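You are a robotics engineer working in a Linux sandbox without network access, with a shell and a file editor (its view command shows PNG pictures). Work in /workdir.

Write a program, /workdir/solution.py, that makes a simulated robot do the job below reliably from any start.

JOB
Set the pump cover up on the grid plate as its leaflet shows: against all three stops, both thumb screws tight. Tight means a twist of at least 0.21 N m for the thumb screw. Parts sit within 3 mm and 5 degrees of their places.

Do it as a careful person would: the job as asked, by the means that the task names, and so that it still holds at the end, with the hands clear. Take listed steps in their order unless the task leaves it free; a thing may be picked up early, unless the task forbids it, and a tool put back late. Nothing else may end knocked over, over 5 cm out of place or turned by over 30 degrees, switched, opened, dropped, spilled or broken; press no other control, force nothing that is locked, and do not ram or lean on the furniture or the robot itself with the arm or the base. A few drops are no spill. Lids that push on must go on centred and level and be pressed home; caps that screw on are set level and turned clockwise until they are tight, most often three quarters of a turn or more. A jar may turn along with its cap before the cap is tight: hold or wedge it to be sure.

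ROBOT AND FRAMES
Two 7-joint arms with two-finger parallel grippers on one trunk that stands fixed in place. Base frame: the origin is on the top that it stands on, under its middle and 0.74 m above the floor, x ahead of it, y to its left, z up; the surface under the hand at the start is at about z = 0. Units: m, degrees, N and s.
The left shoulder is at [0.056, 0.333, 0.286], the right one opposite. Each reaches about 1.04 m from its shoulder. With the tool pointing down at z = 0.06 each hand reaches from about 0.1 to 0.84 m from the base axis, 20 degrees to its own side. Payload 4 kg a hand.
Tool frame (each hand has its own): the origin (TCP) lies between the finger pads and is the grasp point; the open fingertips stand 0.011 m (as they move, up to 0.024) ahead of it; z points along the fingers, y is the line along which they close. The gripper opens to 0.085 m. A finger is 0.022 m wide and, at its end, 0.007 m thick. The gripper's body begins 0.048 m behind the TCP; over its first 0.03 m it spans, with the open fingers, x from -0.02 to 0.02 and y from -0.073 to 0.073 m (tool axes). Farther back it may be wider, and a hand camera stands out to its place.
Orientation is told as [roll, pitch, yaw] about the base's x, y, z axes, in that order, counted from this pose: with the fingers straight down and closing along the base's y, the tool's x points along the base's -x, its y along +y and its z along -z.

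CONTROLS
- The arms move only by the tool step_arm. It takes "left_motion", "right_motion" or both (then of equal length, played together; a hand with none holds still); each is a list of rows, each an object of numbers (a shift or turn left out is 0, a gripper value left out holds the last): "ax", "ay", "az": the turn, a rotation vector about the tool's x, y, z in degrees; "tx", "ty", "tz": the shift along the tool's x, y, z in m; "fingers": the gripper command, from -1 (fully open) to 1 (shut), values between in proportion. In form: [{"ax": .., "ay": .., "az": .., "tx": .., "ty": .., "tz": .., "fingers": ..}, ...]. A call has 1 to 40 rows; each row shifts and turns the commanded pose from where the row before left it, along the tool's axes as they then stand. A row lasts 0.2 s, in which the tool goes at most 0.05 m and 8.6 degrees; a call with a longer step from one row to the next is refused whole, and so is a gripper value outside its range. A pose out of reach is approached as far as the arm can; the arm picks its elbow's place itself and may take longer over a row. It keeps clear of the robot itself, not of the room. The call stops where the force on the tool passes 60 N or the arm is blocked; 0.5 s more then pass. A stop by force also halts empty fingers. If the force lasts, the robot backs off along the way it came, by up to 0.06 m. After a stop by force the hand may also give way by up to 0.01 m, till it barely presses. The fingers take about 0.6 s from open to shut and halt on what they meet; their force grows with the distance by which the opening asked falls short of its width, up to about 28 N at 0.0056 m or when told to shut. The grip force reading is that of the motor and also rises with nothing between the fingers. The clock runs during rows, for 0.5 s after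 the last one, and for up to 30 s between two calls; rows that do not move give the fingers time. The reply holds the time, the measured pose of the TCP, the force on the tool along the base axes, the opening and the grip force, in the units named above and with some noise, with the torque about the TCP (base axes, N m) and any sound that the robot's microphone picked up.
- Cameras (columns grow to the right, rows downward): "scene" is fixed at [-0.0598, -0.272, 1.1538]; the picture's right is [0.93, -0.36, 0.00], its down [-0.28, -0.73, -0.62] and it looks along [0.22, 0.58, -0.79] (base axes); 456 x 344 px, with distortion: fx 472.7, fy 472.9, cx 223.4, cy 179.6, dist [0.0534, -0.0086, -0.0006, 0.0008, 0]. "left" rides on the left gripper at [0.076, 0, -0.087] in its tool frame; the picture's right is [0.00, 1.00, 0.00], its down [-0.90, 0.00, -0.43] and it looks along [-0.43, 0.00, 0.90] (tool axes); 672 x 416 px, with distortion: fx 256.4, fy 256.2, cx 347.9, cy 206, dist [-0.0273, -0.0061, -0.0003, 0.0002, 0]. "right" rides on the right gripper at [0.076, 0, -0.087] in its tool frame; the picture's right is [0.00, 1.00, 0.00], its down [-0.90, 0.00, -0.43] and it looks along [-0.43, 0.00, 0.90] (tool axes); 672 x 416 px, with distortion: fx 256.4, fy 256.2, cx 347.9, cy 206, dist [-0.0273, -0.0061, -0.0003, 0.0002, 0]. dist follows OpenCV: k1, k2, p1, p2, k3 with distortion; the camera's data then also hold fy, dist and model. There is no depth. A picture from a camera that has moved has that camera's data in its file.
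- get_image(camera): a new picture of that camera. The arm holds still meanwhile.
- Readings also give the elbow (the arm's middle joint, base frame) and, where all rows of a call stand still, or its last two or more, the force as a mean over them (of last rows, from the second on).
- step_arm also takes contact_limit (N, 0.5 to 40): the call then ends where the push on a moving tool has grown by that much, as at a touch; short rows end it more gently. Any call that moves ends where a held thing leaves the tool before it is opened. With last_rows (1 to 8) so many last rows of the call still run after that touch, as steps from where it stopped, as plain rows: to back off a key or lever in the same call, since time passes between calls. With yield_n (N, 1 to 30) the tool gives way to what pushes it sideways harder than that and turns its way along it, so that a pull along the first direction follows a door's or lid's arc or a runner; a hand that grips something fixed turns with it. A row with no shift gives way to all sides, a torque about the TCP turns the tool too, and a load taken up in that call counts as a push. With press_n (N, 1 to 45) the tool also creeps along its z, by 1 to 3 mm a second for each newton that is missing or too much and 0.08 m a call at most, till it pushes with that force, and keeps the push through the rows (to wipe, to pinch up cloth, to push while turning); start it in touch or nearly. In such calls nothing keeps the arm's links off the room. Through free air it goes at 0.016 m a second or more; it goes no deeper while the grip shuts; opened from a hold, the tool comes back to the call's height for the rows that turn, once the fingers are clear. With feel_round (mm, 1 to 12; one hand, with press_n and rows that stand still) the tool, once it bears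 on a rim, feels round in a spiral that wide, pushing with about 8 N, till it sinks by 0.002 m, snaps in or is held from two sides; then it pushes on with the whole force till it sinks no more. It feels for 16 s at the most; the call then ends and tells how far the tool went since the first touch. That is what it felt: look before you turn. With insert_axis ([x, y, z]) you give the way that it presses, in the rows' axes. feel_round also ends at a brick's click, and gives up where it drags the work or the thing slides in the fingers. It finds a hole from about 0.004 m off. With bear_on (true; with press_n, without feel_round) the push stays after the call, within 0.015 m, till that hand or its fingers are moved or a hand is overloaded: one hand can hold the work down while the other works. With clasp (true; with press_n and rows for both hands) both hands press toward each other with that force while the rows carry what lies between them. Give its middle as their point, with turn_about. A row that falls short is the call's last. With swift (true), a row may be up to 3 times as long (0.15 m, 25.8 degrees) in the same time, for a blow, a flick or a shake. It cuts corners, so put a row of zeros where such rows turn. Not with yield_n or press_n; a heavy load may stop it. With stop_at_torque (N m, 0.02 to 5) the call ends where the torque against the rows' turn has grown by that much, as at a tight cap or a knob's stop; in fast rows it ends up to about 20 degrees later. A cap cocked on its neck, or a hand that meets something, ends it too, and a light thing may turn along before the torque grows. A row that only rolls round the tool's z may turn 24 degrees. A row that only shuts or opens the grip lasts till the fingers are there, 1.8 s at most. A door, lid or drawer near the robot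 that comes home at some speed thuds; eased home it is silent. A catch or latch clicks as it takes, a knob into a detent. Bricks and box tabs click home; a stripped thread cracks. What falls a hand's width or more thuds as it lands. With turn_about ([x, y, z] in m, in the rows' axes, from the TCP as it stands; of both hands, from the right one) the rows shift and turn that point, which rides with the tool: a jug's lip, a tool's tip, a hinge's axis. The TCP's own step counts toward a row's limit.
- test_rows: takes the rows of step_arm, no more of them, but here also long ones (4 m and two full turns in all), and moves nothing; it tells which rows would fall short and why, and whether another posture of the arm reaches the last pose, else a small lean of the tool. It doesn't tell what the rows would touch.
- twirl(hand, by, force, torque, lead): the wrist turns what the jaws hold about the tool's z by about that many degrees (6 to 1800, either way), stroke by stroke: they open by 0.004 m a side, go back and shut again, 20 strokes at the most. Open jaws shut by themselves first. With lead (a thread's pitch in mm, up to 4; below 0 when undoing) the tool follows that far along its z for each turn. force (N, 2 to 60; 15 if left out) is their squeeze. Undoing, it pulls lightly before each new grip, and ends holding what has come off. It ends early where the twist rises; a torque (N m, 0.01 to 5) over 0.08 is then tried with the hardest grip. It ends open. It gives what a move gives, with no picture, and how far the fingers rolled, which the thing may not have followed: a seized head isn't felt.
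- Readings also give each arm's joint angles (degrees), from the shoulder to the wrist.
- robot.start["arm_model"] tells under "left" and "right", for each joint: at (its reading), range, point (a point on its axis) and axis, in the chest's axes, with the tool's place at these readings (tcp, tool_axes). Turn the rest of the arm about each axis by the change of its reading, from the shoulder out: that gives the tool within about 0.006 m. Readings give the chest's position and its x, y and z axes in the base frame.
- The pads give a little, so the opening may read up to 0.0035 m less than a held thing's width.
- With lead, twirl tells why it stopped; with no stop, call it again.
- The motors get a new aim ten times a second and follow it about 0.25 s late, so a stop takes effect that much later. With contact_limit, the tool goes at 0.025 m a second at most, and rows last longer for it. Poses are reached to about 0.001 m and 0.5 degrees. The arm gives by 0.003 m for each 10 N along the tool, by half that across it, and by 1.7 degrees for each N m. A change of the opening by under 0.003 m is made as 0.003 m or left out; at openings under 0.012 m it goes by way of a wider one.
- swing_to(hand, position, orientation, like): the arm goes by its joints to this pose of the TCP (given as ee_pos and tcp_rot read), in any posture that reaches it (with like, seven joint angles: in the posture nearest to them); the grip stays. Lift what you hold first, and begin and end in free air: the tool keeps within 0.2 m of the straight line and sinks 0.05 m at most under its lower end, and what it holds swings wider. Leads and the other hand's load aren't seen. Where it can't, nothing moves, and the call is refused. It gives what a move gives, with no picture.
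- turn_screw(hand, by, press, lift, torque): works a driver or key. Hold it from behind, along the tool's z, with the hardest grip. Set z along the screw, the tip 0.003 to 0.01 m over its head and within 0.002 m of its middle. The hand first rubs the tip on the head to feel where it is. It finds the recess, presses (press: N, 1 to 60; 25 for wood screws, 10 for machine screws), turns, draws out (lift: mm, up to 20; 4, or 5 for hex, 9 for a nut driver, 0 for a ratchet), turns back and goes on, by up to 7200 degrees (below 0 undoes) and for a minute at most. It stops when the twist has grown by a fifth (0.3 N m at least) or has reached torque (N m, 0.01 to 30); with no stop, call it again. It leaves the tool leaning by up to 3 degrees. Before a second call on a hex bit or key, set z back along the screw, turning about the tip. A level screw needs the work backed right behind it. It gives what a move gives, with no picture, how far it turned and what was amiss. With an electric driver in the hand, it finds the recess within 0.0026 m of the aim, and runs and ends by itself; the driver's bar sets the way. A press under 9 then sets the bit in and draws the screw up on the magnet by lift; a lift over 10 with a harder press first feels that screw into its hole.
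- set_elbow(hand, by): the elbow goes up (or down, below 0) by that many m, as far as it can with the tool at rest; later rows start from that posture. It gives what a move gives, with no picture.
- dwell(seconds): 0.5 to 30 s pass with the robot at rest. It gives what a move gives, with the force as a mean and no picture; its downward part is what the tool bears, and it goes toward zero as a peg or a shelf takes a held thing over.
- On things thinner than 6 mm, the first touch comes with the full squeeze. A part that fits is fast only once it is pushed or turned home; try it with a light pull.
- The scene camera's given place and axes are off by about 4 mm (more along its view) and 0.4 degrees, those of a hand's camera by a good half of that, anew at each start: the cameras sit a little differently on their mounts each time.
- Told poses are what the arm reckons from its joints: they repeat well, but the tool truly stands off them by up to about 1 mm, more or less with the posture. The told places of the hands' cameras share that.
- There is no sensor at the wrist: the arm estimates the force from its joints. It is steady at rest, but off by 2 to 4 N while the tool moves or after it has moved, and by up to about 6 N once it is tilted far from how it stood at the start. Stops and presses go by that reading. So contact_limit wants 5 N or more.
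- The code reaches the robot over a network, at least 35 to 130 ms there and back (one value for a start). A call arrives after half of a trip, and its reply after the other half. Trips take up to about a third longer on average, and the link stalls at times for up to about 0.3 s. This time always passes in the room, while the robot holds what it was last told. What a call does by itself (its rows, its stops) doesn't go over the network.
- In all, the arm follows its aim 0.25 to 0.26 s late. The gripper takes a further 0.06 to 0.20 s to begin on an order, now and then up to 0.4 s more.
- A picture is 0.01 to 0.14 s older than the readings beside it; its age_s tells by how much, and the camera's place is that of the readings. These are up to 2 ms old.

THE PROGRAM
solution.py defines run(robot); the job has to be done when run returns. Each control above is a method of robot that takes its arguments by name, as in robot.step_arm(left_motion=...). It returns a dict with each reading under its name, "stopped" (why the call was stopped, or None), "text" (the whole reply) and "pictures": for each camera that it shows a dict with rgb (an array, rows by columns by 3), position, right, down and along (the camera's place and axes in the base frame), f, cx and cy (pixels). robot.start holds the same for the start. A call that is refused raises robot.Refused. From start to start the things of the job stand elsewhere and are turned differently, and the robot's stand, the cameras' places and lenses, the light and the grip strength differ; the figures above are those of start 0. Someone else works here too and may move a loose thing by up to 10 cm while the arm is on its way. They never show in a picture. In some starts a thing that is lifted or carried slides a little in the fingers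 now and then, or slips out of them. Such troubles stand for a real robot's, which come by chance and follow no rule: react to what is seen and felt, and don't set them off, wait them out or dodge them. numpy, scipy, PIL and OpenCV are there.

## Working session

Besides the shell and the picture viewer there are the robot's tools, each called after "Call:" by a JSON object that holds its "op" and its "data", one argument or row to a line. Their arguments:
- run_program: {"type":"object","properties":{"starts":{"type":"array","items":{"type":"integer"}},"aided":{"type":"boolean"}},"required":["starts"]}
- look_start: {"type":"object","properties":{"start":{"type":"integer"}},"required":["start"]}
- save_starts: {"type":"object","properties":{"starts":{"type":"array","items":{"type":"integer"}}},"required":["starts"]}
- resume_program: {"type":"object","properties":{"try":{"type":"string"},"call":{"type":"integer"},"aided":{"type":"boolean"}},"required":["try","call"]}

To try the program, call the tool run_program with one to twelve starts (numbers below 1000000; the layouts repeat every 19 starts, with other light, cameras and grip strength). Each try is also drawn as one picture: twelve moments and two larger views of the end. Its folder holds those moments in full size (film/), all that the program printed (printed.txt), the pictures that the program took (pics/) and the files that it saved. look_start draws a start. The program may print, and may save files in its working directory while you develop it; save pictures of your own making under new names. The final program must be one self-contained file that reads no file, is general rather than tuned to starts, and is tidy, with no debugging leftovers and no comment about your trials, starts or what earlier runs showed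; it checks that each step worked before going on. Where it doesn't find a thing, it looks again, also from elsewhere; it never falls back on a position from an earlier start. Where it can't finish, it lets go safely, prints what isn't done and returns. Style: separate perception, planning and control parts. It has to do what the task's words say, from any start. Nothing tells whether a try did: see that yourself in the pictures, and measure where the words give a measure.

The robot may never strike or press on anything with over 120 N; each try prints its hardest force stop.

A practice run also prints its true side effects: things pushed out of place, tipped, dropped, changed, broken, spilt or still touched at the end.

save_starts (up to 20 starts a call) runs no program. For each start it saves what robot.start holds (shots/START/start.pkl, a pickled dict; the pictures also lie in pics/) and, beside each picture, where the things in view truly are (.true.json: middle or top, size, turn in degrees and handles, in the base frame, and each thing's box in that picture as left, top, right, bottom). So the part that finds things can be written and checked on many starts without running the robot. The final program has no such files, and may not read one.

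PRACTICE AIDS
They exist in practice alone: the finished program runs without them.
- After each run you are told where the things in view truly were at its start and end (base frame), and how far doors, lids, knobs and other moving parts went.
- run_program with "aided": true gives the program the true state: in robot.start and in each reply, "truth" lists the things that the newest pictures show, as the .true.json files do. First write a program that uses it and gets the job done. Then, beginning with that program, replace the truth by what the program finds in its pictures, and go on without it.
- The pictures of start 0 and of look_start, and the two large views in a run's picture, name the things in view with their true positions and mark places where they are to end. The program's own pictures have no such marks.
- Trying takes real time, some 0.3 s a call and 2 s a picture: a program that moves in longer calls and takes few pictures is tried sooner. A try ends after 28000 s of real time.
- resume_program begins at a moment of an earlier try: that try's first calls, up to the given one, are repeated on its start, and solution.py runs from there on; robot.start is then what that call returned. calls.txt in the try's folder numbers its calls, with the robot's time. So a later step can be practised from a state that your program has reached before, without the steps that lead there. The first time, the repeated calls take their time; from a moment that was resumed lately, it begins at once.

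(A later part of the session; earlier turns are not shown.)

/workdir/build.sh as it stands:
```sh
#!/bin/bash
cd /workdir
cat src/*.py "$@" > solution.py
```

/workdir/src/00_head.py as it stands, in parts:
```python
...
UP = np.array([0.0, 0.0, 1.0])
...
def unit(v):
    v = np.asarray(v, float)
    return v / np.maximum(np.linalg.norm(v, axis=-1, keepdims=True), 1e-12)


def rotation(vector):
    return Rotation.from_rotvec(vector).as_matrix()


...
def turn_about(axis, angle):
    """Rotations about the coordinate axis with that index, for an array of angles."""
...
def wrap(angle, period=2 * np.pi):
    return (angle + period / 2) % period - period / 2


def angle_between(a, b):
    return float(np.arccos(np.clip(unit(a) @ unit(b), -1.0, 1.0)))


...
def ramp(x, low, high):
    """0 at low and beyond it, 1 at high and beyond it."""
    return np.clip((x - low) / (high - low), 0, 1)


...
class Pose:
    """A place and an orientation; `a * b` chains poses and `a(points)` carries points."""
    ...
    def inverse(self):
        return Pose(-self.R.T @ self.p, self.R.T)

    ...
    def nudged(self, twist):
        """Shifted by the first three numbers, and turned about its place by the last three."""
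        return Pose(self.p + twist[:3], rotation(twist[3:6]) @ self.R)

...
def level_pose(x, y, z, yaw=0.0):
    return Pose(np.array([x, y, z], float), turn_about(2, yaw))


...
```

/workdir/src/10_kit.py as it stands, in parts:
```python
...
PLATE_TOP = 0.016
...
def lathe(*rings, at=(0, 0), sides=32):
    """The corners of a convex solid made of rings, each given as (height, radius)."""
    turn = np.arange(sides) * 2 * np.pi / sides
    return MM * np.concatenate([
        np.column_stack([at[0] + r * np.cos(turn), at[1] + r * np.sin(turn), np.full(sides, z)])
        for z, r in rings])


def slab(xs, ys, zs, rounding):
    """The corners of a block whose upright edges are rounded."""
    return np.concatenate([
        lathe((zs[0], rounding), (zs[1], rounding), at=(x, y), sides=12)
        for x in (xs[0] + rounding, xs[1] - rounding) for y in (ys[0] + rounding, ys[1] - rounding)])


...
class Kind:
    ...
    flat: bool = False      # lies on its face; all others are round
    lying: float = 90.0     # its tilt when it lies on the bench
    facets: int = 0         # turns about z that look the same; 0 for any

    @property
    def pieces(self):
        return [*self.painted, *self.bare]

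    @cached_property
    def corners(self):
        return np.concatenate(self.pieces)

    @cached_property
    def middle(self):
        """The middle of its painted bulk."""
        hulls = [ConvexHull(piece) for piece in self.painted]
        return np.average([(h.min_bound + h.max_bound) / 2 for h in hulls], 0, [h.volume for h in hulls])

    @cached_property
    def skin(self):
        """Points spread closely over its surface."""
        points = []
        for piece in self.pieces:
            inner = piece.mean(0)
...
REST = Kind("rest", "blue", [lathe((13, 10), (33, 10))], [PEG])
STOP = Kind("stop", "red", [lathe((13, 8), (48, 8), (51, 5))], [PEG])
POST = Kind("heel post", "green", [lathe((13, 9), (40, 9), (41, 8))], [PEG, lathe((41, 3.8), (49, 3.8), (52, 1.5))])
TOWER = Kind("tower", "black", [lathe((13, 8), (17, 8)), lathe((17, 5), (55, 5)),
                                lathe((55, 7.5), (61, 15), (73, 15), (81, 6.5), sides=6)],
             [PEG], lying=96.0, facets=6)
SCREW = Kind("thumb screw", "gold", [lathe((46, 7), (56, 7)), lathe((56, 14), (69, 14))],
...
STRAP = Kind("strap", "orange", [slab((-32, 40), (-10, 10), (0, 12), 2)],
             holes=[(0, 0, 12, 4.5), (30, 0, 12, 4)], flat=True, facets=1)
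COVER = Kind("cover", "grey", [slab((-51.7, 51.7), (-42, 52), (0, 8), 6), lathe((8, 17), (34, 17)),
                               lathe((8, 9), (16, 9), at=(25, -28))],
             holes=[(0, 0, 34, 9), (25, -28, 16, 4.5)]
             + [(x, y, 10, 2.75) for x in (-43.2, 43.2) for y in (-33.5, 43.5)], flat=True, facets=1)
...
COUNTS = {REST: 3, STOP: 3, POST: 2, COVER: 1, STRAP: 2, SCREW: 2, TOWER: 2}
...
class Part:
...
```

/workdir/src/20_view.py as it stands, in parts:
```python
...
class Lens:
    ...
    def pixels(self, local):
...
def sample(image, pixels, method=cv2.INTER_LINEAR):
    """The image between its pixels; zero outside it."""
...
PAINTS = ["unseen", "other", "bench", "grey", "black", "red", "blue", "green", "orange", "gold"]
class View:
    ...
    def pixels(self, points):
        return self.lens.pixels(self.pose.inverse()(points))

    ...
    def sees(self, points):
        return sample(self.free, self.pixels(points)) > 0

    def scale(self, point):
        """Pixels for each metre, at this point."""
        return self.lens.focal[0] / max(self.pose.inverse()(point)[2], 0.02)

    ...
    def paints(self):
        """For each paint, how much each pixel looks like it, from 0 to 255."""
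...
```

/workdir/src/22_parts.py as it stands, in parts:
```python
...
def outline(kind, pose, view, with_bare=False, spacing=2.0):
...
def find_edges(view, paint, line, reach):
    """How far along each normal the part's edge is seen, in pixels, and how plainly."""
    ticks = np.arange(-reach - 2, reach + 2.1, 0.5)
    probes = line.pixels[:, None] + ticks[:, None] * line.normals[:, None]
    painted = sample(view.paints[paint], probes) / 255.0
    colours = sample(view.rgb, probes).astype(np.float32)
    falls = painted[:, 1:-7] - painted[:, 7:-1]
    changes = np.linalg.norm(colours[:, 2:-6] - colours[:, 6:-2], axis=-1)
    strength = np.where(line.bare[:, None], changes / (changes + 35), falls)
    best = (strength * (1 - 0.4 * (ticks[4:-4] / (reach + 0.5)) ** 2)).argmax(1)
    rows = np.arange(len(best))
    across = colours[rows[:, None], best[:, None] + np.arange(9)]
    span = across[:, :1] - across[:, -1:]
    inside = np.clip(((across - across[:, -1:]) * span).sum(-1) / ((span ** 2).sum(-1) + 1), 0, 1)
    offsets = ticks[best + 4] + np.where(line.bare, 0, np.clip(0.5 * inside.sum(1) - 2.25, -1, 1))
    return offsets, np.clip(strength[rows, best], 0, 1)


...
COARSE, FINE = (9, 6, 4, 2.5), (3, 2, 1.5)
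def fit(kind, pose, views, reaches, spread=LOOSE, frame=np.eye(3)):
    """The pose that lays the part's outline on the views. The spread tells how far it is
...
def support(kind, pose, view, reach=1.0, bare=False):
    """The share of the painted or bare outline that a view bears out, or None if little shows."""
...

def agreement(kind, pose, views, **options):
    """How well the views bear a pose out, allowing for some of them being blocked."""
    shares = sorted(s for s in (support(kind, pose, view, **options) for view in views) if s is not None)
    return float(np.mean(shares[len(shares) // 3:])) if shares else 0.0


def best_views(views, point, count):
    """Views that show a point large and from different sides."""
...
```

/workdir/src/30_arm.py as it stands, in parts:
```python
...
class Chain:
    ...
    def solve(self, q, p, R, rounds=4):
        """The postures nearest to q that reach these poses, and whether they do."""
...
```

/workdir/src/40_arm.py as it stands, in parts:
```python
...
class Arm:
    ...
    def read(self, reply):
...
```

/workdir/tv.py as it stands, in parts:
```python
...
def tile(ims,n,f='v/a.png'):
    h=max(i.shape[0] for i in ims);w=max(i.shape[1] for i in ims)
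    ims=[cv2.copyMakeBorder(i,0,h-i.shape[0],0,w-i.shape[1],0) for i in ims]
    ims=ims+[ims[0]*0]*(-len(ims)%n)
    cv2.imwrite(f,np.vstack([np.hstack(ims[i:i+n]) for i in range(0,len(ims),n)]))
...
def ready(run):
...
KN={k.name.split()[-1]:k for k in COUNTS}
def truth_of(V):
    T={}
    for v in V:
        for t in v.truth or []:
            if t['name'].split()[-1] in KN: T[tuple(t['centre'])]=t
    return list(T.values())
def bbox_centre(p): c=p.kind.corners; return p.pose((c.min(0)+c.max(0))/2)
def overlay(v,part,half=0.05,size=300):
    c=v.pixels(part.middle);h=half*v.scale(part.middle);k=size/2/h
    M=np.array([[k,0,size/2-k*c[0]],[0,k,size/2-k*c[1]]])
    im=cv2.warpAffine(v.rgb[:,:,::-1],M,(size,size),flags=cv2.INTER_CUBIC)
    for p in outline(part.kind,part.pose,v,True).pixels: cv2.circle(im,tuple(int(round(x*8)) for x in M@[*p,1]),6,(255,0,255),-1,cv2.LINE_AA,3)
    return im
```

View /workdir/v/a.png

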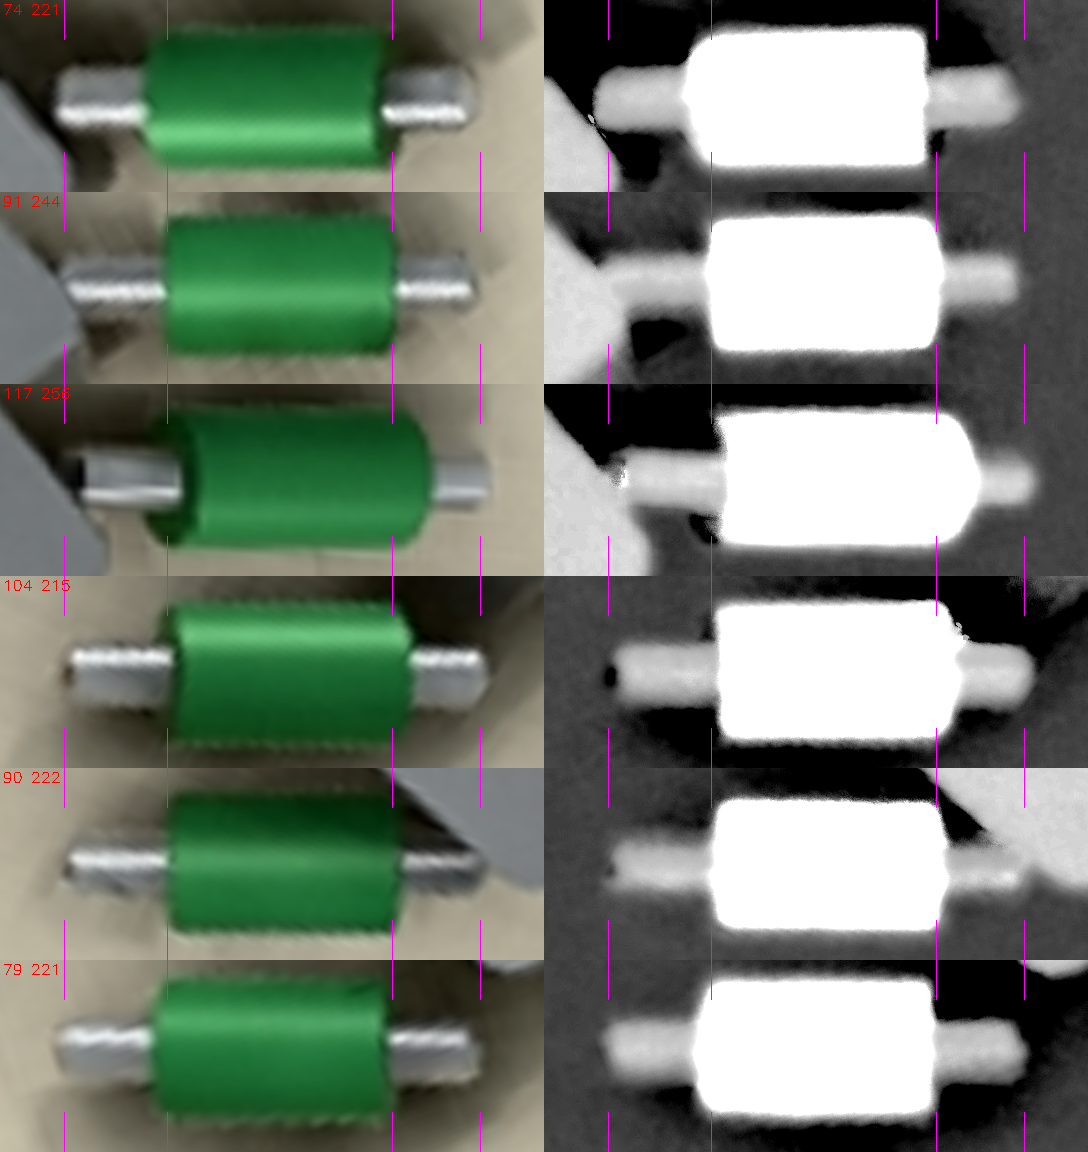

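```bash
cd /workdir && cat > t.py <<'E'
from tv import *
ims=[]
for run in ['007_start1','008_start6','008_start13','008_start14']:
    rig,V,st,P=ready('runs/'+run); pl=list(P.values())[0]; T=truth_of(V)
    for t in T:
        if 'tower' in t['name']:
            c=np.array(t['centre']);
            for v in best_views(V[:10],c,2):
                p=v.pixels(c);h=0.06*v.scale(c);k=100/h;M=np.array([[k,0,100-k*p[0]],[0,k,100-k*p[1]]])
                ims+=[cv2.warpAffine(x,M,(200,200),flags=cv2.INTER_CUBIC) for x in (v.rgb[:,:,::-1],cv2.cvtColor(v.paints['black'],8))]
tile(ims,8)
E
python3 t.py
```

```text
(no output)
```

View /workdir/v/a.png

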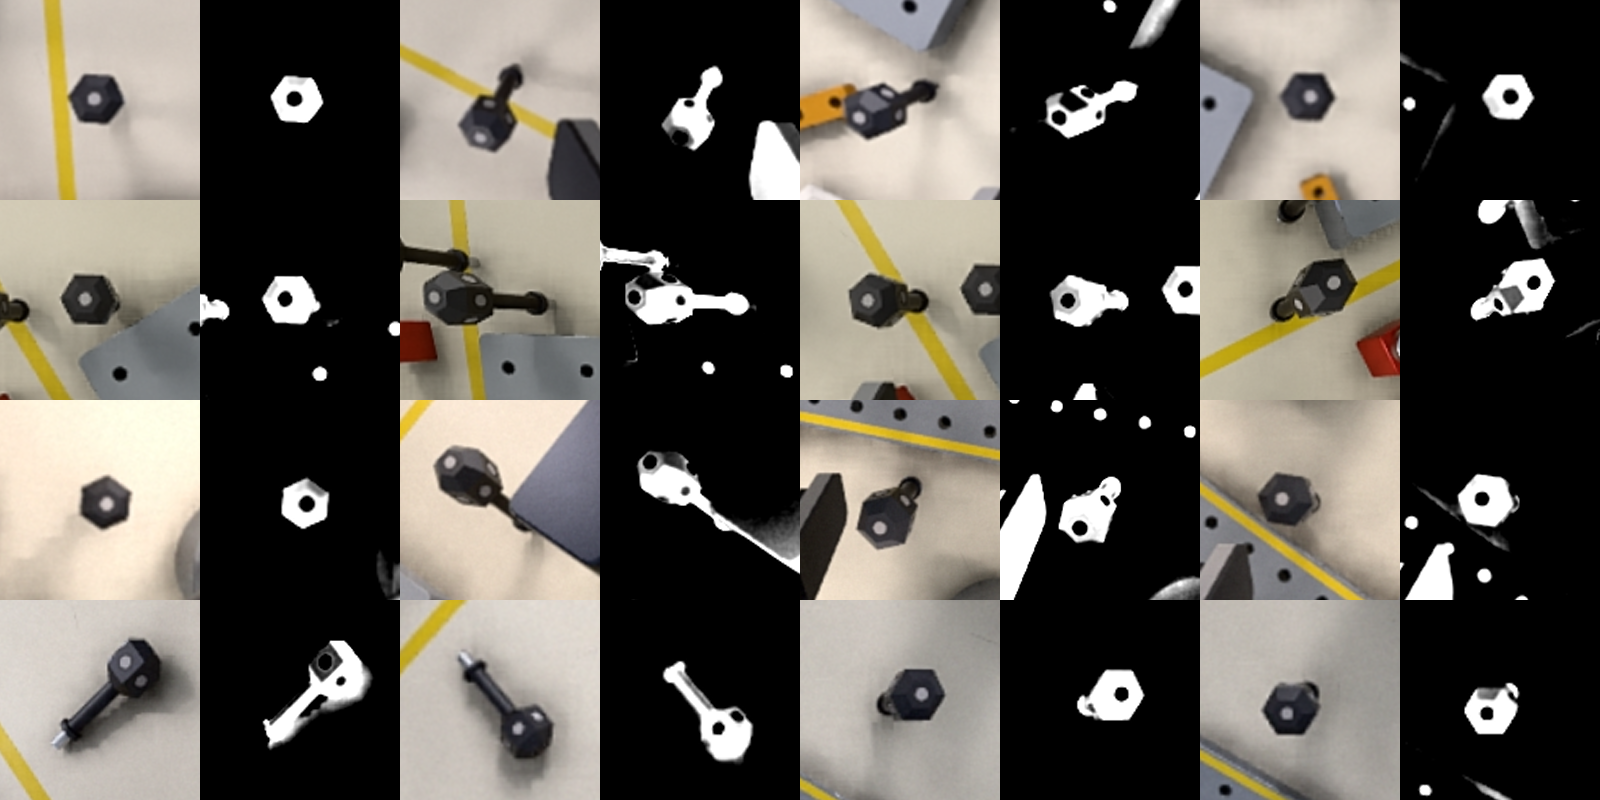

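```bash
cd /workdir && python3 - <<'E'
p='/workdir/src/22_parts.py';s=open(p).read()
s=s[:s.index('def agreement(')]
s+='''def likeness(kind, pose, view):
    """The area, in square metres, over which a view's paints suit the part, less that where they don't."""
    height = pose.inverse()(view.pose.p)[2]
    shapes = [(piece, 1) for piece in kind.painted] + [(piece, 2) for piece in kind.bare]
    shapes.sort(key=lambda shape: -abs(shape[0][:, 2].mean() - height))
    shapes += [(lathe((z, r), at=(x, y), sides=12), 3) for x, y, z, r in kind.holes]
    figures = [view.pixels(pose(piece)) for piece, _ in shapes]
    spread = np.concatenate(figures)
    low, high = (np.clip(edge, 0, view.lens.shape[::-1]).astype(int) for edge in (spread.min(0), spread.max(0) + 2))
    if (high <= low).any():
        return 0.0
    window = np.s_[low[1]:high[1], low[0]:high[0]]
    canvas = np.zeros_like(view.free[window])
    for figure, (_, value) in zip(figures, shapes):
        cv2.fillConvexPoly(canvas, cv2.convexHull(((figure - low) * 8).astype(np.int32)), value, shift=3)
    canvas *= view.free[window]
    paint, bench = view.paints[kind.paint][window] / 255, view.paints["bench"][window] / 255
    area = ((2 * paint - 1)[canvas == 1].sum() + (0.4 - 1.4 * paint - 0.8 * bench)[canvas == 2].sum()
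            + 2 * (1 - 2 * paint)[canvas == 3].sum())
    return area / view.scale(pose(kind.middle)) ** 2


def most_of(values):
    """The mean of the better two thirds, which allows for some views being blocked."""
    values = sorted(value for value in values if value is not None)
    return float(np.mean(values[len(values) // 3:])) if values else 0.0


def agreement(kind, pose, views, **options):
    return most_of(support(kind, pose, view, **options) for view in views)


def filling(kind, pose, views):
    return most_of(likeness(kind, pose, view) for view in views) / kind.area


def best_views(views, point, count):
    """Views that show a point from near by and from different sides."""
    around = point + 0.03 * np.concatenate([np.eye(3), -np.eye(3)[:2]])
    worth = {view: view.sees(around).mean() ** 3 * ramp(unit(view.pose.p - point)[2], 0.2, 0.5)
             / np.linalg.norm(view.pose.p - point) for view in views if view.sees(point)}
    chosen = []
    while worth and len(chosen) < count:
        chosen.append(max(worth, key=worth.get))
        del worth[chosen[-1]]
        for view in worth:
            worth[view] *= 0.4 + 0.6 * ramp(angle_between(view.pose.p - point, chosen[-1].pose.p - point), 0, 0.6)
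    return chosen


def centred(kind, point, R):
    return Pose(point - R @ kind.middle, R)


def tilt_of(pose):
    return float(np.degrees(angle_between(pose.axis, UP)))


def resting_tilts(kind):
    """The tilts at which a part rests on a level face, each with how far a fit may be off it."""
    if kind.flat:
        return [(0.0, 7)]
    return [(0.0, 6), (kind.lying, 4)] + [(180.0, 6)] * (kind is not POST)


def oddness(kind, pose):
    """How unlikely it is for a part to be at rest in this pose."""
    tilt, lowest = tilt_of(pose), pose(kind.corners)[:, 2].min()
    if tilt < 12 and not kind.flat:
        astray = max(-lowest, lowest - 0.024, 0)
    else:
        astray = min(abs(lowest - level) + 0.002 * (level > 0) for level in (0, PLATE_TOP, .02, .024, .036, .044))
    leaning = all(abs(tilt - resting) > 0.5 for resting, _ in resting_tilts(kind))
    return 0.12 * leaning + max(astray - 0.0015, 0) / 0.025


def merit(kind, pose, views):
    """How well a pose explains the views."""
    metal = agreement(kind, pose, views, bare=True) if kind.bare and 45 < tilt_of(pose) < 135 else 0.5
    return 0.6 * agreement(kind, pose, views) + 0.4 * filling(kind, pose, views) + 0.15 * (metal - 0.5) - oddness(kind, pose)


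def fit_resting(kind, pose, views, tilt, reaches):
    """The best pose at a given tilt."""
    across = unit(np.cross(UP, pose.axis) + [1e-9, 0, 0])
    level = rotation(across * np.radians(tilt - tilt_of(pose))) @ pose.R
    frame = np.column_stack([across, np.cross(UP, across), UP])
    turns = [1e-4, 0.3 if kind is TOWER and 45 < tilt < 135 else 1e-4, 0.4]
    return fit(kind, centred(kind, pose(kind.middle), level), views, reaches, [.01, .01, .01, *turns], frame)


def refine(kind, pose, views, reaches=FINE):
    """The best pose near a rough one; it is level where the part seems to rest on something level."""
    if kind is TOWER:
        pose = max((fit(kind, Pose(pose.p, pose.R @ turn_about(2, spin)), views, reaches)
                    for spin in np.radians([0, 20, 40])), key=lambda spun: agreement(kind, spun, views))
    free = fit(kind, pose, views, reaches)
    tilt, leeway = min(resting_tilts(kind), key=lambda pair: abs(pair[0] - tilt_of(free)))
    level = fit_resting(kind, free, views, tilt, FINE)
    if abs(tilt_of(free) - tilt) < leeway / 2:
        return level
    return max(level, free, key=lambda candidate: merit(kind, candidate, views))


def right_way_round(kind, pose, views):
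    """Of a part whose paint looks alike from both ends, the pose that the rest of it bears out."""
    if kind not in (REST, STOP, POST, STRAP):
        return pose
    swapped = centred(kind, pose(kind.middle), pose.R @ turn_about(2 if kind.flat else 1, np.pi))
    return max(pose, refine(kind, swapped, views), key=lambda candidate: merit(kind, candidate, views))


# ======================================================================================
# Perception: finding the parts
# ======================================================================================

BENCH_LOW, BENCH_HIGH = np.array([-0.385, -0.40, -PLATE_TOP]), np.array([0.42, 0.235, 0.08])
SURE = 0.5


class Votes:
    """For the cells of a box over the bench, which share of the views show each paint there."""
    CELL = 0.004

    def __init__(self, views, plate, low=BENCH_LOW, high=BENCH_HIGH):
        low, high = np.maximum(low, BENCH_LOW), np.minimum(high, BENCH_HIGH)
        ticks = [np.arange(a + self.CELL / 2, b, self.CELL) for a, b in zip(low, high)]
        self.cells = plate(np.stack(np.meshgrid(*ticks, indexing="ij"), -1))
        flat = self.cells.reshape(-1, 3)
        counts = np.zeros((len(PAINTS), len(flat)), np.uint8)
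        for view in views:
            near = np.flatnonzero(((flat - view.pose.p) ** 2).sum(1) < 0.6 ** 2)
            counts[sample(view.labels, view.pixels(flat[near]), cv2.INTER_NEAREST), near] += 1
        self.counts = counts.reshape((-1,) + self.cells.shape[:3])
        self.seen = self.counts[1:].sum(0, dtype=np.uint8)

    def share(self, paint):
        count = self.counts[PAINTS.index(paint)].astype(np.float32)
        return (count >= 2) * count / (self.seen + np.float32(0.5))

    def blobs(self, kind):
        """Places where a part of this kind may be, the likeliest first. The cover shows by its bore."""
        solid = ramp(self.share("black" if kind is COVER else kind.paint), 0.3, 0.85)
        dense = ndimage.gaussian_filter(solid, 1.5, mode="constant")
        dense -= 1.5 * ndimage.uniform_filter(solid, (17, 17, 3))
        if kind is COVER:
            dense *= ramp(ndimage.uniform_filter(self.share("grey")[..., :2].mean(-1), 17), 0.2, 0.5)[..., None]
        span = 9 if kind is STRAP else 5
        for _ in range(24 if kind is TOWER else 8):
            peak = np.unravel_index(dense.argmax(), dense.shape)
            if dense[peak] < 0.05:
                return
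            around = tuple(slice(max(i - span, 0), i + span + 1) for i in peak)
            yield np.average(self.cells[around].reshape(-1, 3), 0, solid[around].ravel() ** 2 + 1e-9)
            apart = np.linalg.norm((self.cells[around[:2]] - self.cells[peak])[..., :2], axis=-1)
            dense[around[:2]] *= apart > span * self.CELL


def guesses(kind, point):
    """Rough poses for a part whose paint was seen round a point."""
    if kind is COVER:
        base = 0.0 if point[2] < 0.045 else point[2] - 0.03
        return [level_pose(*point[:2], base, yaw) for yaw in np.radians(range(0, 360, 12))]
    if kind is STRAP:
        return [centred(kind, point, turn_about(2, yaw)) for yaw in np.radians(range(0, 180, 15))]
    ends = 180 if kind in (REST, STOP, POST) else 360
    turns = [turn_about(2, yaw) @ turn_about(1, np.radians(kind.lying)) for yaw in np.radians(range(0, ends, 30))]
    bulk = np.array([0, 0, 0.067]) if kind is TOWER else kind.middle
    return [Pose(point - R @ bulk, R) for R in [np.eye(3), *turns] + [turn_about(1, np.pi)] * (ends > 180)]


def identify(kind, point, views):
    """The best pose for a part of this kind near a point, and how well it explains the views."""
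    views = best_views(views, point, 4)
    if len(views) < 2:
        return None, 0.0
    rough = sorted(guesses(kind, point), key=lambda pose: -filling(kind, pose, views))
    if filling(kind, rough[0], views) < 0.05:
        return None, 0.0
    rough = rough[:3] + [pose for pose in rough[3:] if tilt_of(pose) < 1 and not kind.flat]
    poses = [fit_resting(kind, pose, views, tilt_of(pose), COARSE) for pose in rough]
    poses = [pose for pose in poses if agreement(kind, pose, views) > 0.35]
    poses = sorted(poses, key=lambda pose: -merit(kind, pose, views))[:2]
    poses = [right_way_round(kind, refine(kind, pose, views, COARSE[2:] + FINE[1:]), views) for pose in poses]
    return max(((pose, merit(kind, pose, views)) for pose in poses), key=lambda pair: pair[1], default=(None, 0.0))


def find_parts(kind, votes, views, known=()):
    """The parts of a kind that the views show, apart from known ones, each with its merit."""
    taken, found = [part for part in known if part.kind is kind], []
    for point in votes.blobs(kind):
        if not any(part.near(point, 0.003) for part in taken):
            pose, sureness = identify(kind, point, views)
            if sureness > SURE and not any(part.near(pose(kind.middle), 0.002) for part in taken):
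                taken.append(Part(kind, pose))
                found.append((sureness, taken[-1]))
    return sorted(found, key=lambda pair: -pair[0])
'''
open(p,'w').write(s)
p='/workdir/src/10_kit.py';s=open(p).read()
s=s.replace('''    @cached_property
    def skin(self):''','''    @cached_property
    def area(self):
        """The area that its paint shows from an average side."""
        return min(sum(ConvexHull(piece).area for piece in self.painted),
                   ConvexHull(np.concatenate(self.painted)).area) / 4

    @cached_property
    def skin(self):''')
s+='''
    def near(self, point, gap):
        """Whether a point is within about that gap of the part's bounding box."""
        local, corners = self.pose.inverse()(point), self.kind.corners
        return bool((local > corners.min(0) - gap).all() and (local < corners.max(0) + gap).all())
'''
open(p,'w').write(s)
E
./build.sh; cat > t1.py <<'E'
from tv import *
import time,sys
for run in sys.argv[1:] or ['007_start1','008_start6','008_start13','008_start14']:
    rig,V,st,P=ready('runs/'+run); pl=list(P.values())[0]; T=truth_of(V)
    t0=time.time(); S=V[:10]; votes=Votes(S,pl); print(run,'votes',time.time()-t0)
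    for k in COUNTS:
        t0=time.time();F=find_parts(k,votes,S);out=[]
        for s,p in F:
            t=min([t for t in T if KN[t['name'].split()[-1]] is k],key=lambda t:np.linalg.norm(t['centre']-bbox_centre(p)))
            e=np.linalg.norm(bbox_centre(p)-t['centre'])*1e3
            out.append(f"{s:.2f} e{e:.1f} T{np.degrees(angle_between(p.pose.axis,UP)):.0f}/{t['tilt']}"+(f" y{wrap(np.degrees(p.pose.yaw)-t['yaw'],360/k.facets):.1f}" if k.facets else ''))
        print(f' {k.name} {time.time()-t0:.1f}s',' | '.join(out))
E
python3 t1.py
```

```text
007_start1 votes 1.7674174308776855
 rest 0.5s 0.57 e3.4 T0/0 | 0.55 e3.0 T0/0
 stop 1.5s 0.73 e1.7 T0/0 | 0.69 e1.7 T0/0 | 0.65 e1.8 T0/0
 heel post 0.5s 0.66 e1.7 T0/0 | 0.62 e2.2 T0/0
 cover 2.3s 0.98 e1.7 T0/0 y0.3
 strap 1.1s 0.78 e1.7 T0/0 y-0.3 | 0.72 e1.9 T0/0 y-0.4
 thumb screw 0.5s 1.07 e2.2 T80/80 | 0.72 e40.9 T80/80
 tower 2.0s 0.66 e1.3 T0/0 y1.2 | 0.63 e1.1 T0/0 y1.7 | 0.51 e193.6 T96/0 y-4.3
008_start6 votes 1.2490427494049072
 rest 0.5s 0.79 e2.0 T0/0 | 0.76 e1.8 T0/0
 stop 0.9s 0.94 e0.8 T90/90 | 0.77 e0.5 T0/0 | 0.70 e0.5 T0/0
 heel post 0.3s 1.10 e1.0 T90/90 | 1.08 e0.7 T90/90
 cover 0.8s 1.02 e0.8 T0/0 y-0.5
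 strap 0.7s 1.00 e0.6 T0/0 y0.2 | 0.97 e0.7 T0/0 y-0.1
 thumb screw 0.5s 1.06 e0.9 T80/80 | 1.02 e1.0 T0/0
 tower 2.3s 0.75 e1.2 T0/0 y-0.9 | 0.71 e0.7 T0/0 y-0.8 | 0.51 e134.4 T180/0 y4.9
008_start13 votes 1.2782001495361328
 rest 0.5s 0.64 e2.5 T0/0 | 0.61 e2.2 T0/0
 stop 1.0s 0.83 e1.1 T0/0 | 0.67 e1.2 T0/0 | 0.60 e1.1 T0/0
 heel post 0.3s 0.69 e1.6 T0/0 | 0.68 e1.7 T0/0
 cover 1.8s 1.04 e0.4 T0/0 y-0.2
 strap 0.8s 0.87 e0.5 T0/0 y0.3 | 0.77 e1.3 T0/0 y0.3
 thumb screw 0.4s 0.95 e8.3 T80/98 | 0.95 e1.0 T0/0
 tower 2.3s 0.73 e1.1 T0/0 y-0.9 | 0.63 e0.6 T0/0 y-2.2
008_start14 votes 1.2637717723846436
 rest 0.5s 0.77 e2.2 T0/0 | 0.69 e2.1 T0/0 | 0.68 e2.0 T0/0
 stop 0.9s 0.79 e0.7 T0/0 | 0.78 e0.9 T0/0 | 0.74 e0.4 T0/0 | 0.66 e580.6 T90/0
 heel post 0.4s 0.77 e1.7 T0/0 | 0.69 e0.8 T0/0
 cover 1.7s 1.04 e1.2 T0/0 y0.3
 strap 0.9s 0.91 e0.9 T0/0 y0.5 | 0.87 e0.8 T0/0 y-0.0
 thumb screw 0.5s 1.04 e1.4 T80/80 | 0.97 e1.6 T0/0
 tower 2.8s 0.73 e1.3 T0/0 y-0.3 | 0.65 e310.3 T96/84 y-25.7 | 0.60 e2.4 T86/84 y-30.0 | 0.55 e307.2 T96/84 y-6.9
```

```bash
cd /workdir && python3 - <<'E'
p='/workdir/src/10_kit.py';s=open(p).read()
s=s.replace("lying=96.0","lying=84.0")
i=s.index('    @cached_property\n    def area');j=s.index('    @cached_property\n    def skin')
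s=s[:i]+s[j:]
open(p,'w').write(s)
p='/workdir/src/22_parts.py';s=open(p).read()
s=s.replace('''    """The area, in square metres, over which a view's paints suit the part, less that where they don't."""''','''    """The area over which a view's paints suit the part, less that where they don't: in square
    metres, and as a share of the part's painted area."""''')
s=s.replace('''    if (high <= low).any():
        return 0.0''','''    if (high <= low).any():
        return 0.0, 0.0''')
s=s.replace("    return area / view.scale(pose(kind.middle)) ** 2","    return area / view.scale(pose(kind.middle)) ** 2, min(area / ((canvas == 1).sum() + 10), 1.2)")
s=s.replace('''def filling(kind, pose, views):
    return most_of(likeness(kind, pose, view) for view in views) / kind.area
''','''def filling(kind, pose, views):
    return most_of(likeness(kind, pose, view)[1] for view in views)
''')
s=s.replace("key=lambda pose: -filling(kind, pose, views))","key=lambda pose: -most_of(likeness(kind, pose, view)[0] for view in views))")
open(p,'w').write(s)
E
./build.sh; cat > t.py <<'E'
from tv import *
ims=[]
for run,names in [('008_start14',['rest','stop','post','screw']),('008_start6',['rest','tower','strap','cover'])]:
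    rig,V,st,P=ready('runs/'+run); T=truth_of(V)
    for n in names:
        t=[t for t in T if n in t['name'] and t['tilt']==0][-1]; k=KN[n]; c=k.corners
        R=turn_about(2,np.radians(t['yaw']));pose=Pose(t['centre']-R@(c.min(0)+c.max(0))/2,R); pose=Pose(np.r_[pose.p[:2],t['foot_top_z'][0]],R)
        W=best_views(V,pose(k.middle),5)
        pose=fit(k,pose,W,FINE,[.01,.01,1e-5,1e-4,1e-4,.3])
        W=sorted(W,key=lambda v:unit(v.pose.p-pose.p)[2])
        ims+=[overlay(v,Part(k,pose),{'rest':.022,'cover':.07,'tower':.05,'screw':.05,'strap':.045}.get(n,.03),380) for v in (W[0],W[-1] if k.flat else W[1])]
tile(ims,4)
E
python3 t.py
```

```text
(no output)
```

View /workdir/v/a.png

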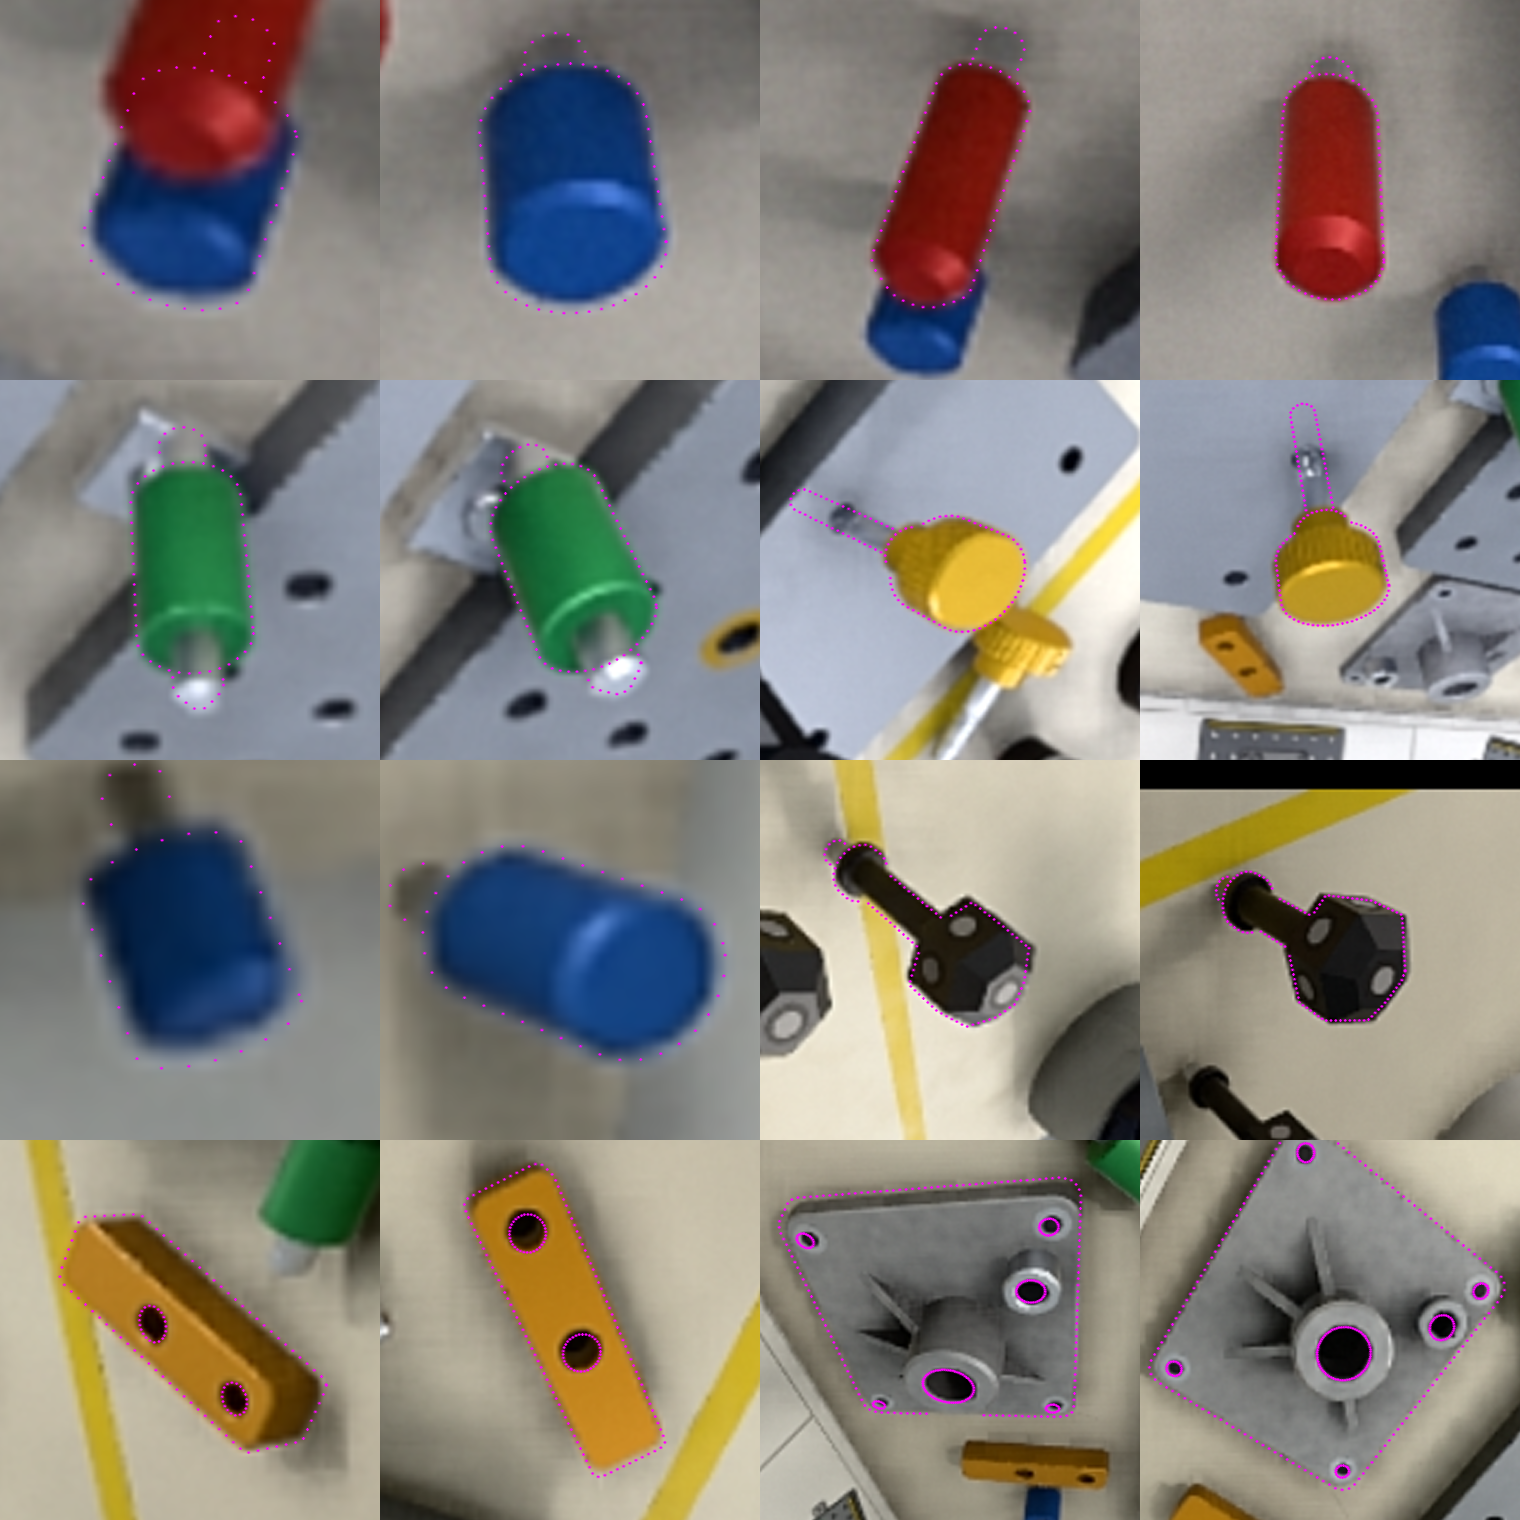

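```bash
cd /workdir && cat > t2.py <<'E'
from tv import *
from scipy.sparse import lil_matrix
def strap(p):
    c=p[3]
    pts=np.concatenate([slab((p[0],p[1]),(-p[2],p[2]),(c,12-p[4]-c),2),slab((p[0]+c,p[1]-c),(-p[2]+c,p[2]-c),(0,0),1.5),slab((p[0],p[1]),(-p[2],p[2]),(c,c),2),slab((p[0]+p[5],p[1]),(-p[2],p[2]),(12-c,12-c),2),slab((p[0]+p[5]+c,p[1]-c),(-p[2]+c,p[2]-c),(12,12),1.5)])
    return [pts],[(0,0,12,p[6]),(30,0,12,p[7])]
def cover(p):
    return [slab((p[0],p[1]),(p[2],p[3]),(0,p[4]),p[5]),lathe((8,17),(34,17)),lathe((8,9),(16,9),at=(25,-28))],[(0,0,p[6],p[7]),(p[8],p[9],p[10],p[11])]+[(x,y,p[12],p[13]) for x in p[14:16] for y in p[16:18]]
M={'rest':([10,13,31.5,8.5],lambda p:([lathe((p[1],p[0]),(p[2],p[0]),(33,p[3]))],[])),
 'stop':([8,13,48,5],lambda p:([lathe((p[1],p[0]),(p[2],p[0]),(51,p[3]))],[])),
 'post':([9,13,40,8,41],lambda p:([lathe((p[1],p[0]),(p[2],p[0]),(p[4],p[3]))],[])),
 'screw':([46,7,56,14,68,13],lambda p:([lathe((p[0],p[1]),(56,p[1])),lathe((p[2],p[3]),(p[4],p[3]),(69,p[5]))],[])),
 'tower':([13,8,17,5,55,7.5,61,15,73,6.5],lambda p:([lathe((p[0],p[1]),(p[2],p[1])),lathe((17,p[3]),(57,p[3])),lathe((p[4],p[5]),(p[6],p[7]),(p[8],p[7]),(81,p[9]),sides=6)],[])),
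 'strap':([-32,40,10,.5,2,2,4.5,4],strap),
 'cover':([-51.7,51.7,-42,52,8,6,34,9,25,-28,16,4.5,10,2.75,-43.2,43.2,-33.5,43.5],cover)}
D={n:[] for n in M}
for run in ['008_start6','008_start13','008_start14','007_start1']:
    rig,V,st,P=ready('runs/'+run); T=truth_of(V)
    for t in T:
        n=t['name'].split()[-1];k=KN[n]; c=k.corners
        if t['tilt']: continue
        R=turn_about(2,np.radians(t['yaw']));pose=Pose(t['centre']-R@(c.min(0)+c.max(0))/2,R); pose=Pose(np.r_[pose.p[:2],t['foot_top_z'][0]],R)
        W=best_views(V,pose(k.middle),5)
        pose=fit(k,pose,W,FINE,[.01,.01,1e-5,1e-4,1e-4,.3]);E=[]
        for v in W:
            if (support(k,pose,v,2) or 0)<.75: continue
            l=outline(k,pose,v,spacing=3);o,s=find_edges(v,k.paint,l,3);E.append((v,(l.pixels+o[:,None]*l.normals)[s>.6]))
        if len(E)>1: D[n].append((pose,E))
def sd(px,pts):
    h=cv2.convexHull(px.astype(np.float32),returnPoints=False)[:,0];px=px[h];st=np.roll(px,-1,0)-px;ok=np.linalg.norm(st,axis=1)>1e-3;n=unit(st[ok][:,::-1]*[1,-1])
    return (pts@n.T-(n*px[ok]).sum(1)).max(1)
for n,(p0,f) in M.items():
    p0=np.array(p0,float);I=D[n];m=len(p0)
    def res(x):
        pieces,holes=f(x[:m]);out=[(x[:m]-p0)/1.0]
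        for i,(pose,E) in enumerate(I):
            y=x[m+3*i:m+3*i+3];ps=pose.nudged(np.r_[y[:2]*1e-3,0,0,0,y[2]*.01])
            for v,pts in E:
                d=np.min([sd(v.pixels(ps(q)),pts) for q in pieces],0)
                for a,b,z,r in holes:
                    h=-sd(v.pixels(ps(lathe((z,r),at=(a,b)))),pts);d=np.where(abs(h)<abs(d),h,d)
                out.append(d/(1+(d/.7)**2)**.25)
        return np.concatenate(out)
    x=np.r_[p0,np.zeros(3*len(I))]
    for it in range(4):
        r=res(x);J=np.column_stack([(res(x+.05*e)-r)/.05 for e in np.eye(len(x))]);x=x-np.linalg.solve(J.T@J+.5*np.eye(len(x)),J.T@r)
    print(n,len(I),x[:m].round(2).tolist(),res(x).std().round(3))
E
time python3 t2.py
```

```text
rest 10 [9.47, 13.28, 31.98, 8.46] 0.428
stop 11 [7.54, 13.33, 48.25, 4.91] 0.371
post 6 [8.62, 13.29, 41.08, 8.0, 41.01] 0.472
screw 3 [45.83, 7.6, 57.43, 13.97, 68.15, 13.32] 0.425
tower 7 [13.4, 7.56, 17.02, 4.63, 54.49, 7.89, 59.55, 14.69, 75.06, 8.02] 0.491
strap 8 [-31.59, 39.45, 9.69, 0.18, 0.4, 2.26, 4.27, 3.82] 0.484
cover 4 [-50.71, 50.83, -41.49, 51.22, 8.45, 7.43, 33.34, 8.99, 25.85, -27.95, 17.14, 4.83, 8.47, 2.64, -42.98, 42.99, -33.81, 43.28] 0.518
real	0m17.017s
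user	0m17.114s
sys	0m0.876s
```

```bash
cd /workdir && sed -i 's/    across = colours\[rows\[:, None\], best\[:, None\] + np.arange(9)\]/    across = colours[rows[:, None], best[:, None] + np.arange(9)] ** 2/' src/22_parts.py && ./build.sh && python3 t2.py; sed -i 's/ + np.arange(9)\] \*\* 2/ + np.arange(9)] ** 0.3 * 100/' src/22_parts.py && ./build.sh && python3 t2.py; grep -n "np.arange(9)" src/22_parts.py
```

```text
rest 10 [9.63, 13.14, 32.11, 8.69] 0.43
stop 11 [7.76, 13.21, 48.25, 5.13] 0.371
post 6 [8.76, 13.2, 41.07, 8.01, 41.01] 0.448
screw 3 [45.74, 7.87, 57.25, 14.08, 68.14, 13.46] 0.432
tower 7 [13.45, 7.83, 17.06, 4.86, 54.38, 8.01, 59.61, 14.84, 74.95, 8.07] 0.488
strap 8 [-31.82, 39.81, 9.96, 0.29, 0.49, 2.24, 4.46, 4.03] 0.512
cover 4 [-50.66, 50.78, -41.46, 51.22, 8.55, 7.45, 33.33, 9.27, 25.8, -27.9, 17.03, 5.09, 8.57, 2.8, -42.99, 42.97, -33.74, 43.31] 0.515
rest 10 [9.25, 13.3, 31.89, 8.15] 0.443
stop 11 [7.31, 13.42, 48.27, 4.65] 0.382
post 6 [8.5, 13.32, 41.07, 8.0, 41.0] 0.476
screw 3 [46.12, 7.42, 57.56, 13.83, 68.11, 13.16] 0.437
tower 7 [13.37, 7.31, 17.12, 4.42, 54.76, 7.72, 59.54, 14.53, 75.07, 7.89] 0.501
strap 8 [-31.47, 39.37, 9.68, 0.52, 0.28, 2.31, 4.11, 3.62] 0.497
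cover 4 [-50.73, 50.86, -41.54, 51.2, 8.4, 7.41, 33.44, 8.66, 25.85, -28.0, 17.23, 4.47, 8.41, 2.49, -43.01, 42.99, -33.87, 43.26] 0.524
62:    across = colours[rows[:, None], best[:, None] + np.arange(9)] ** 0.3 * 100
```

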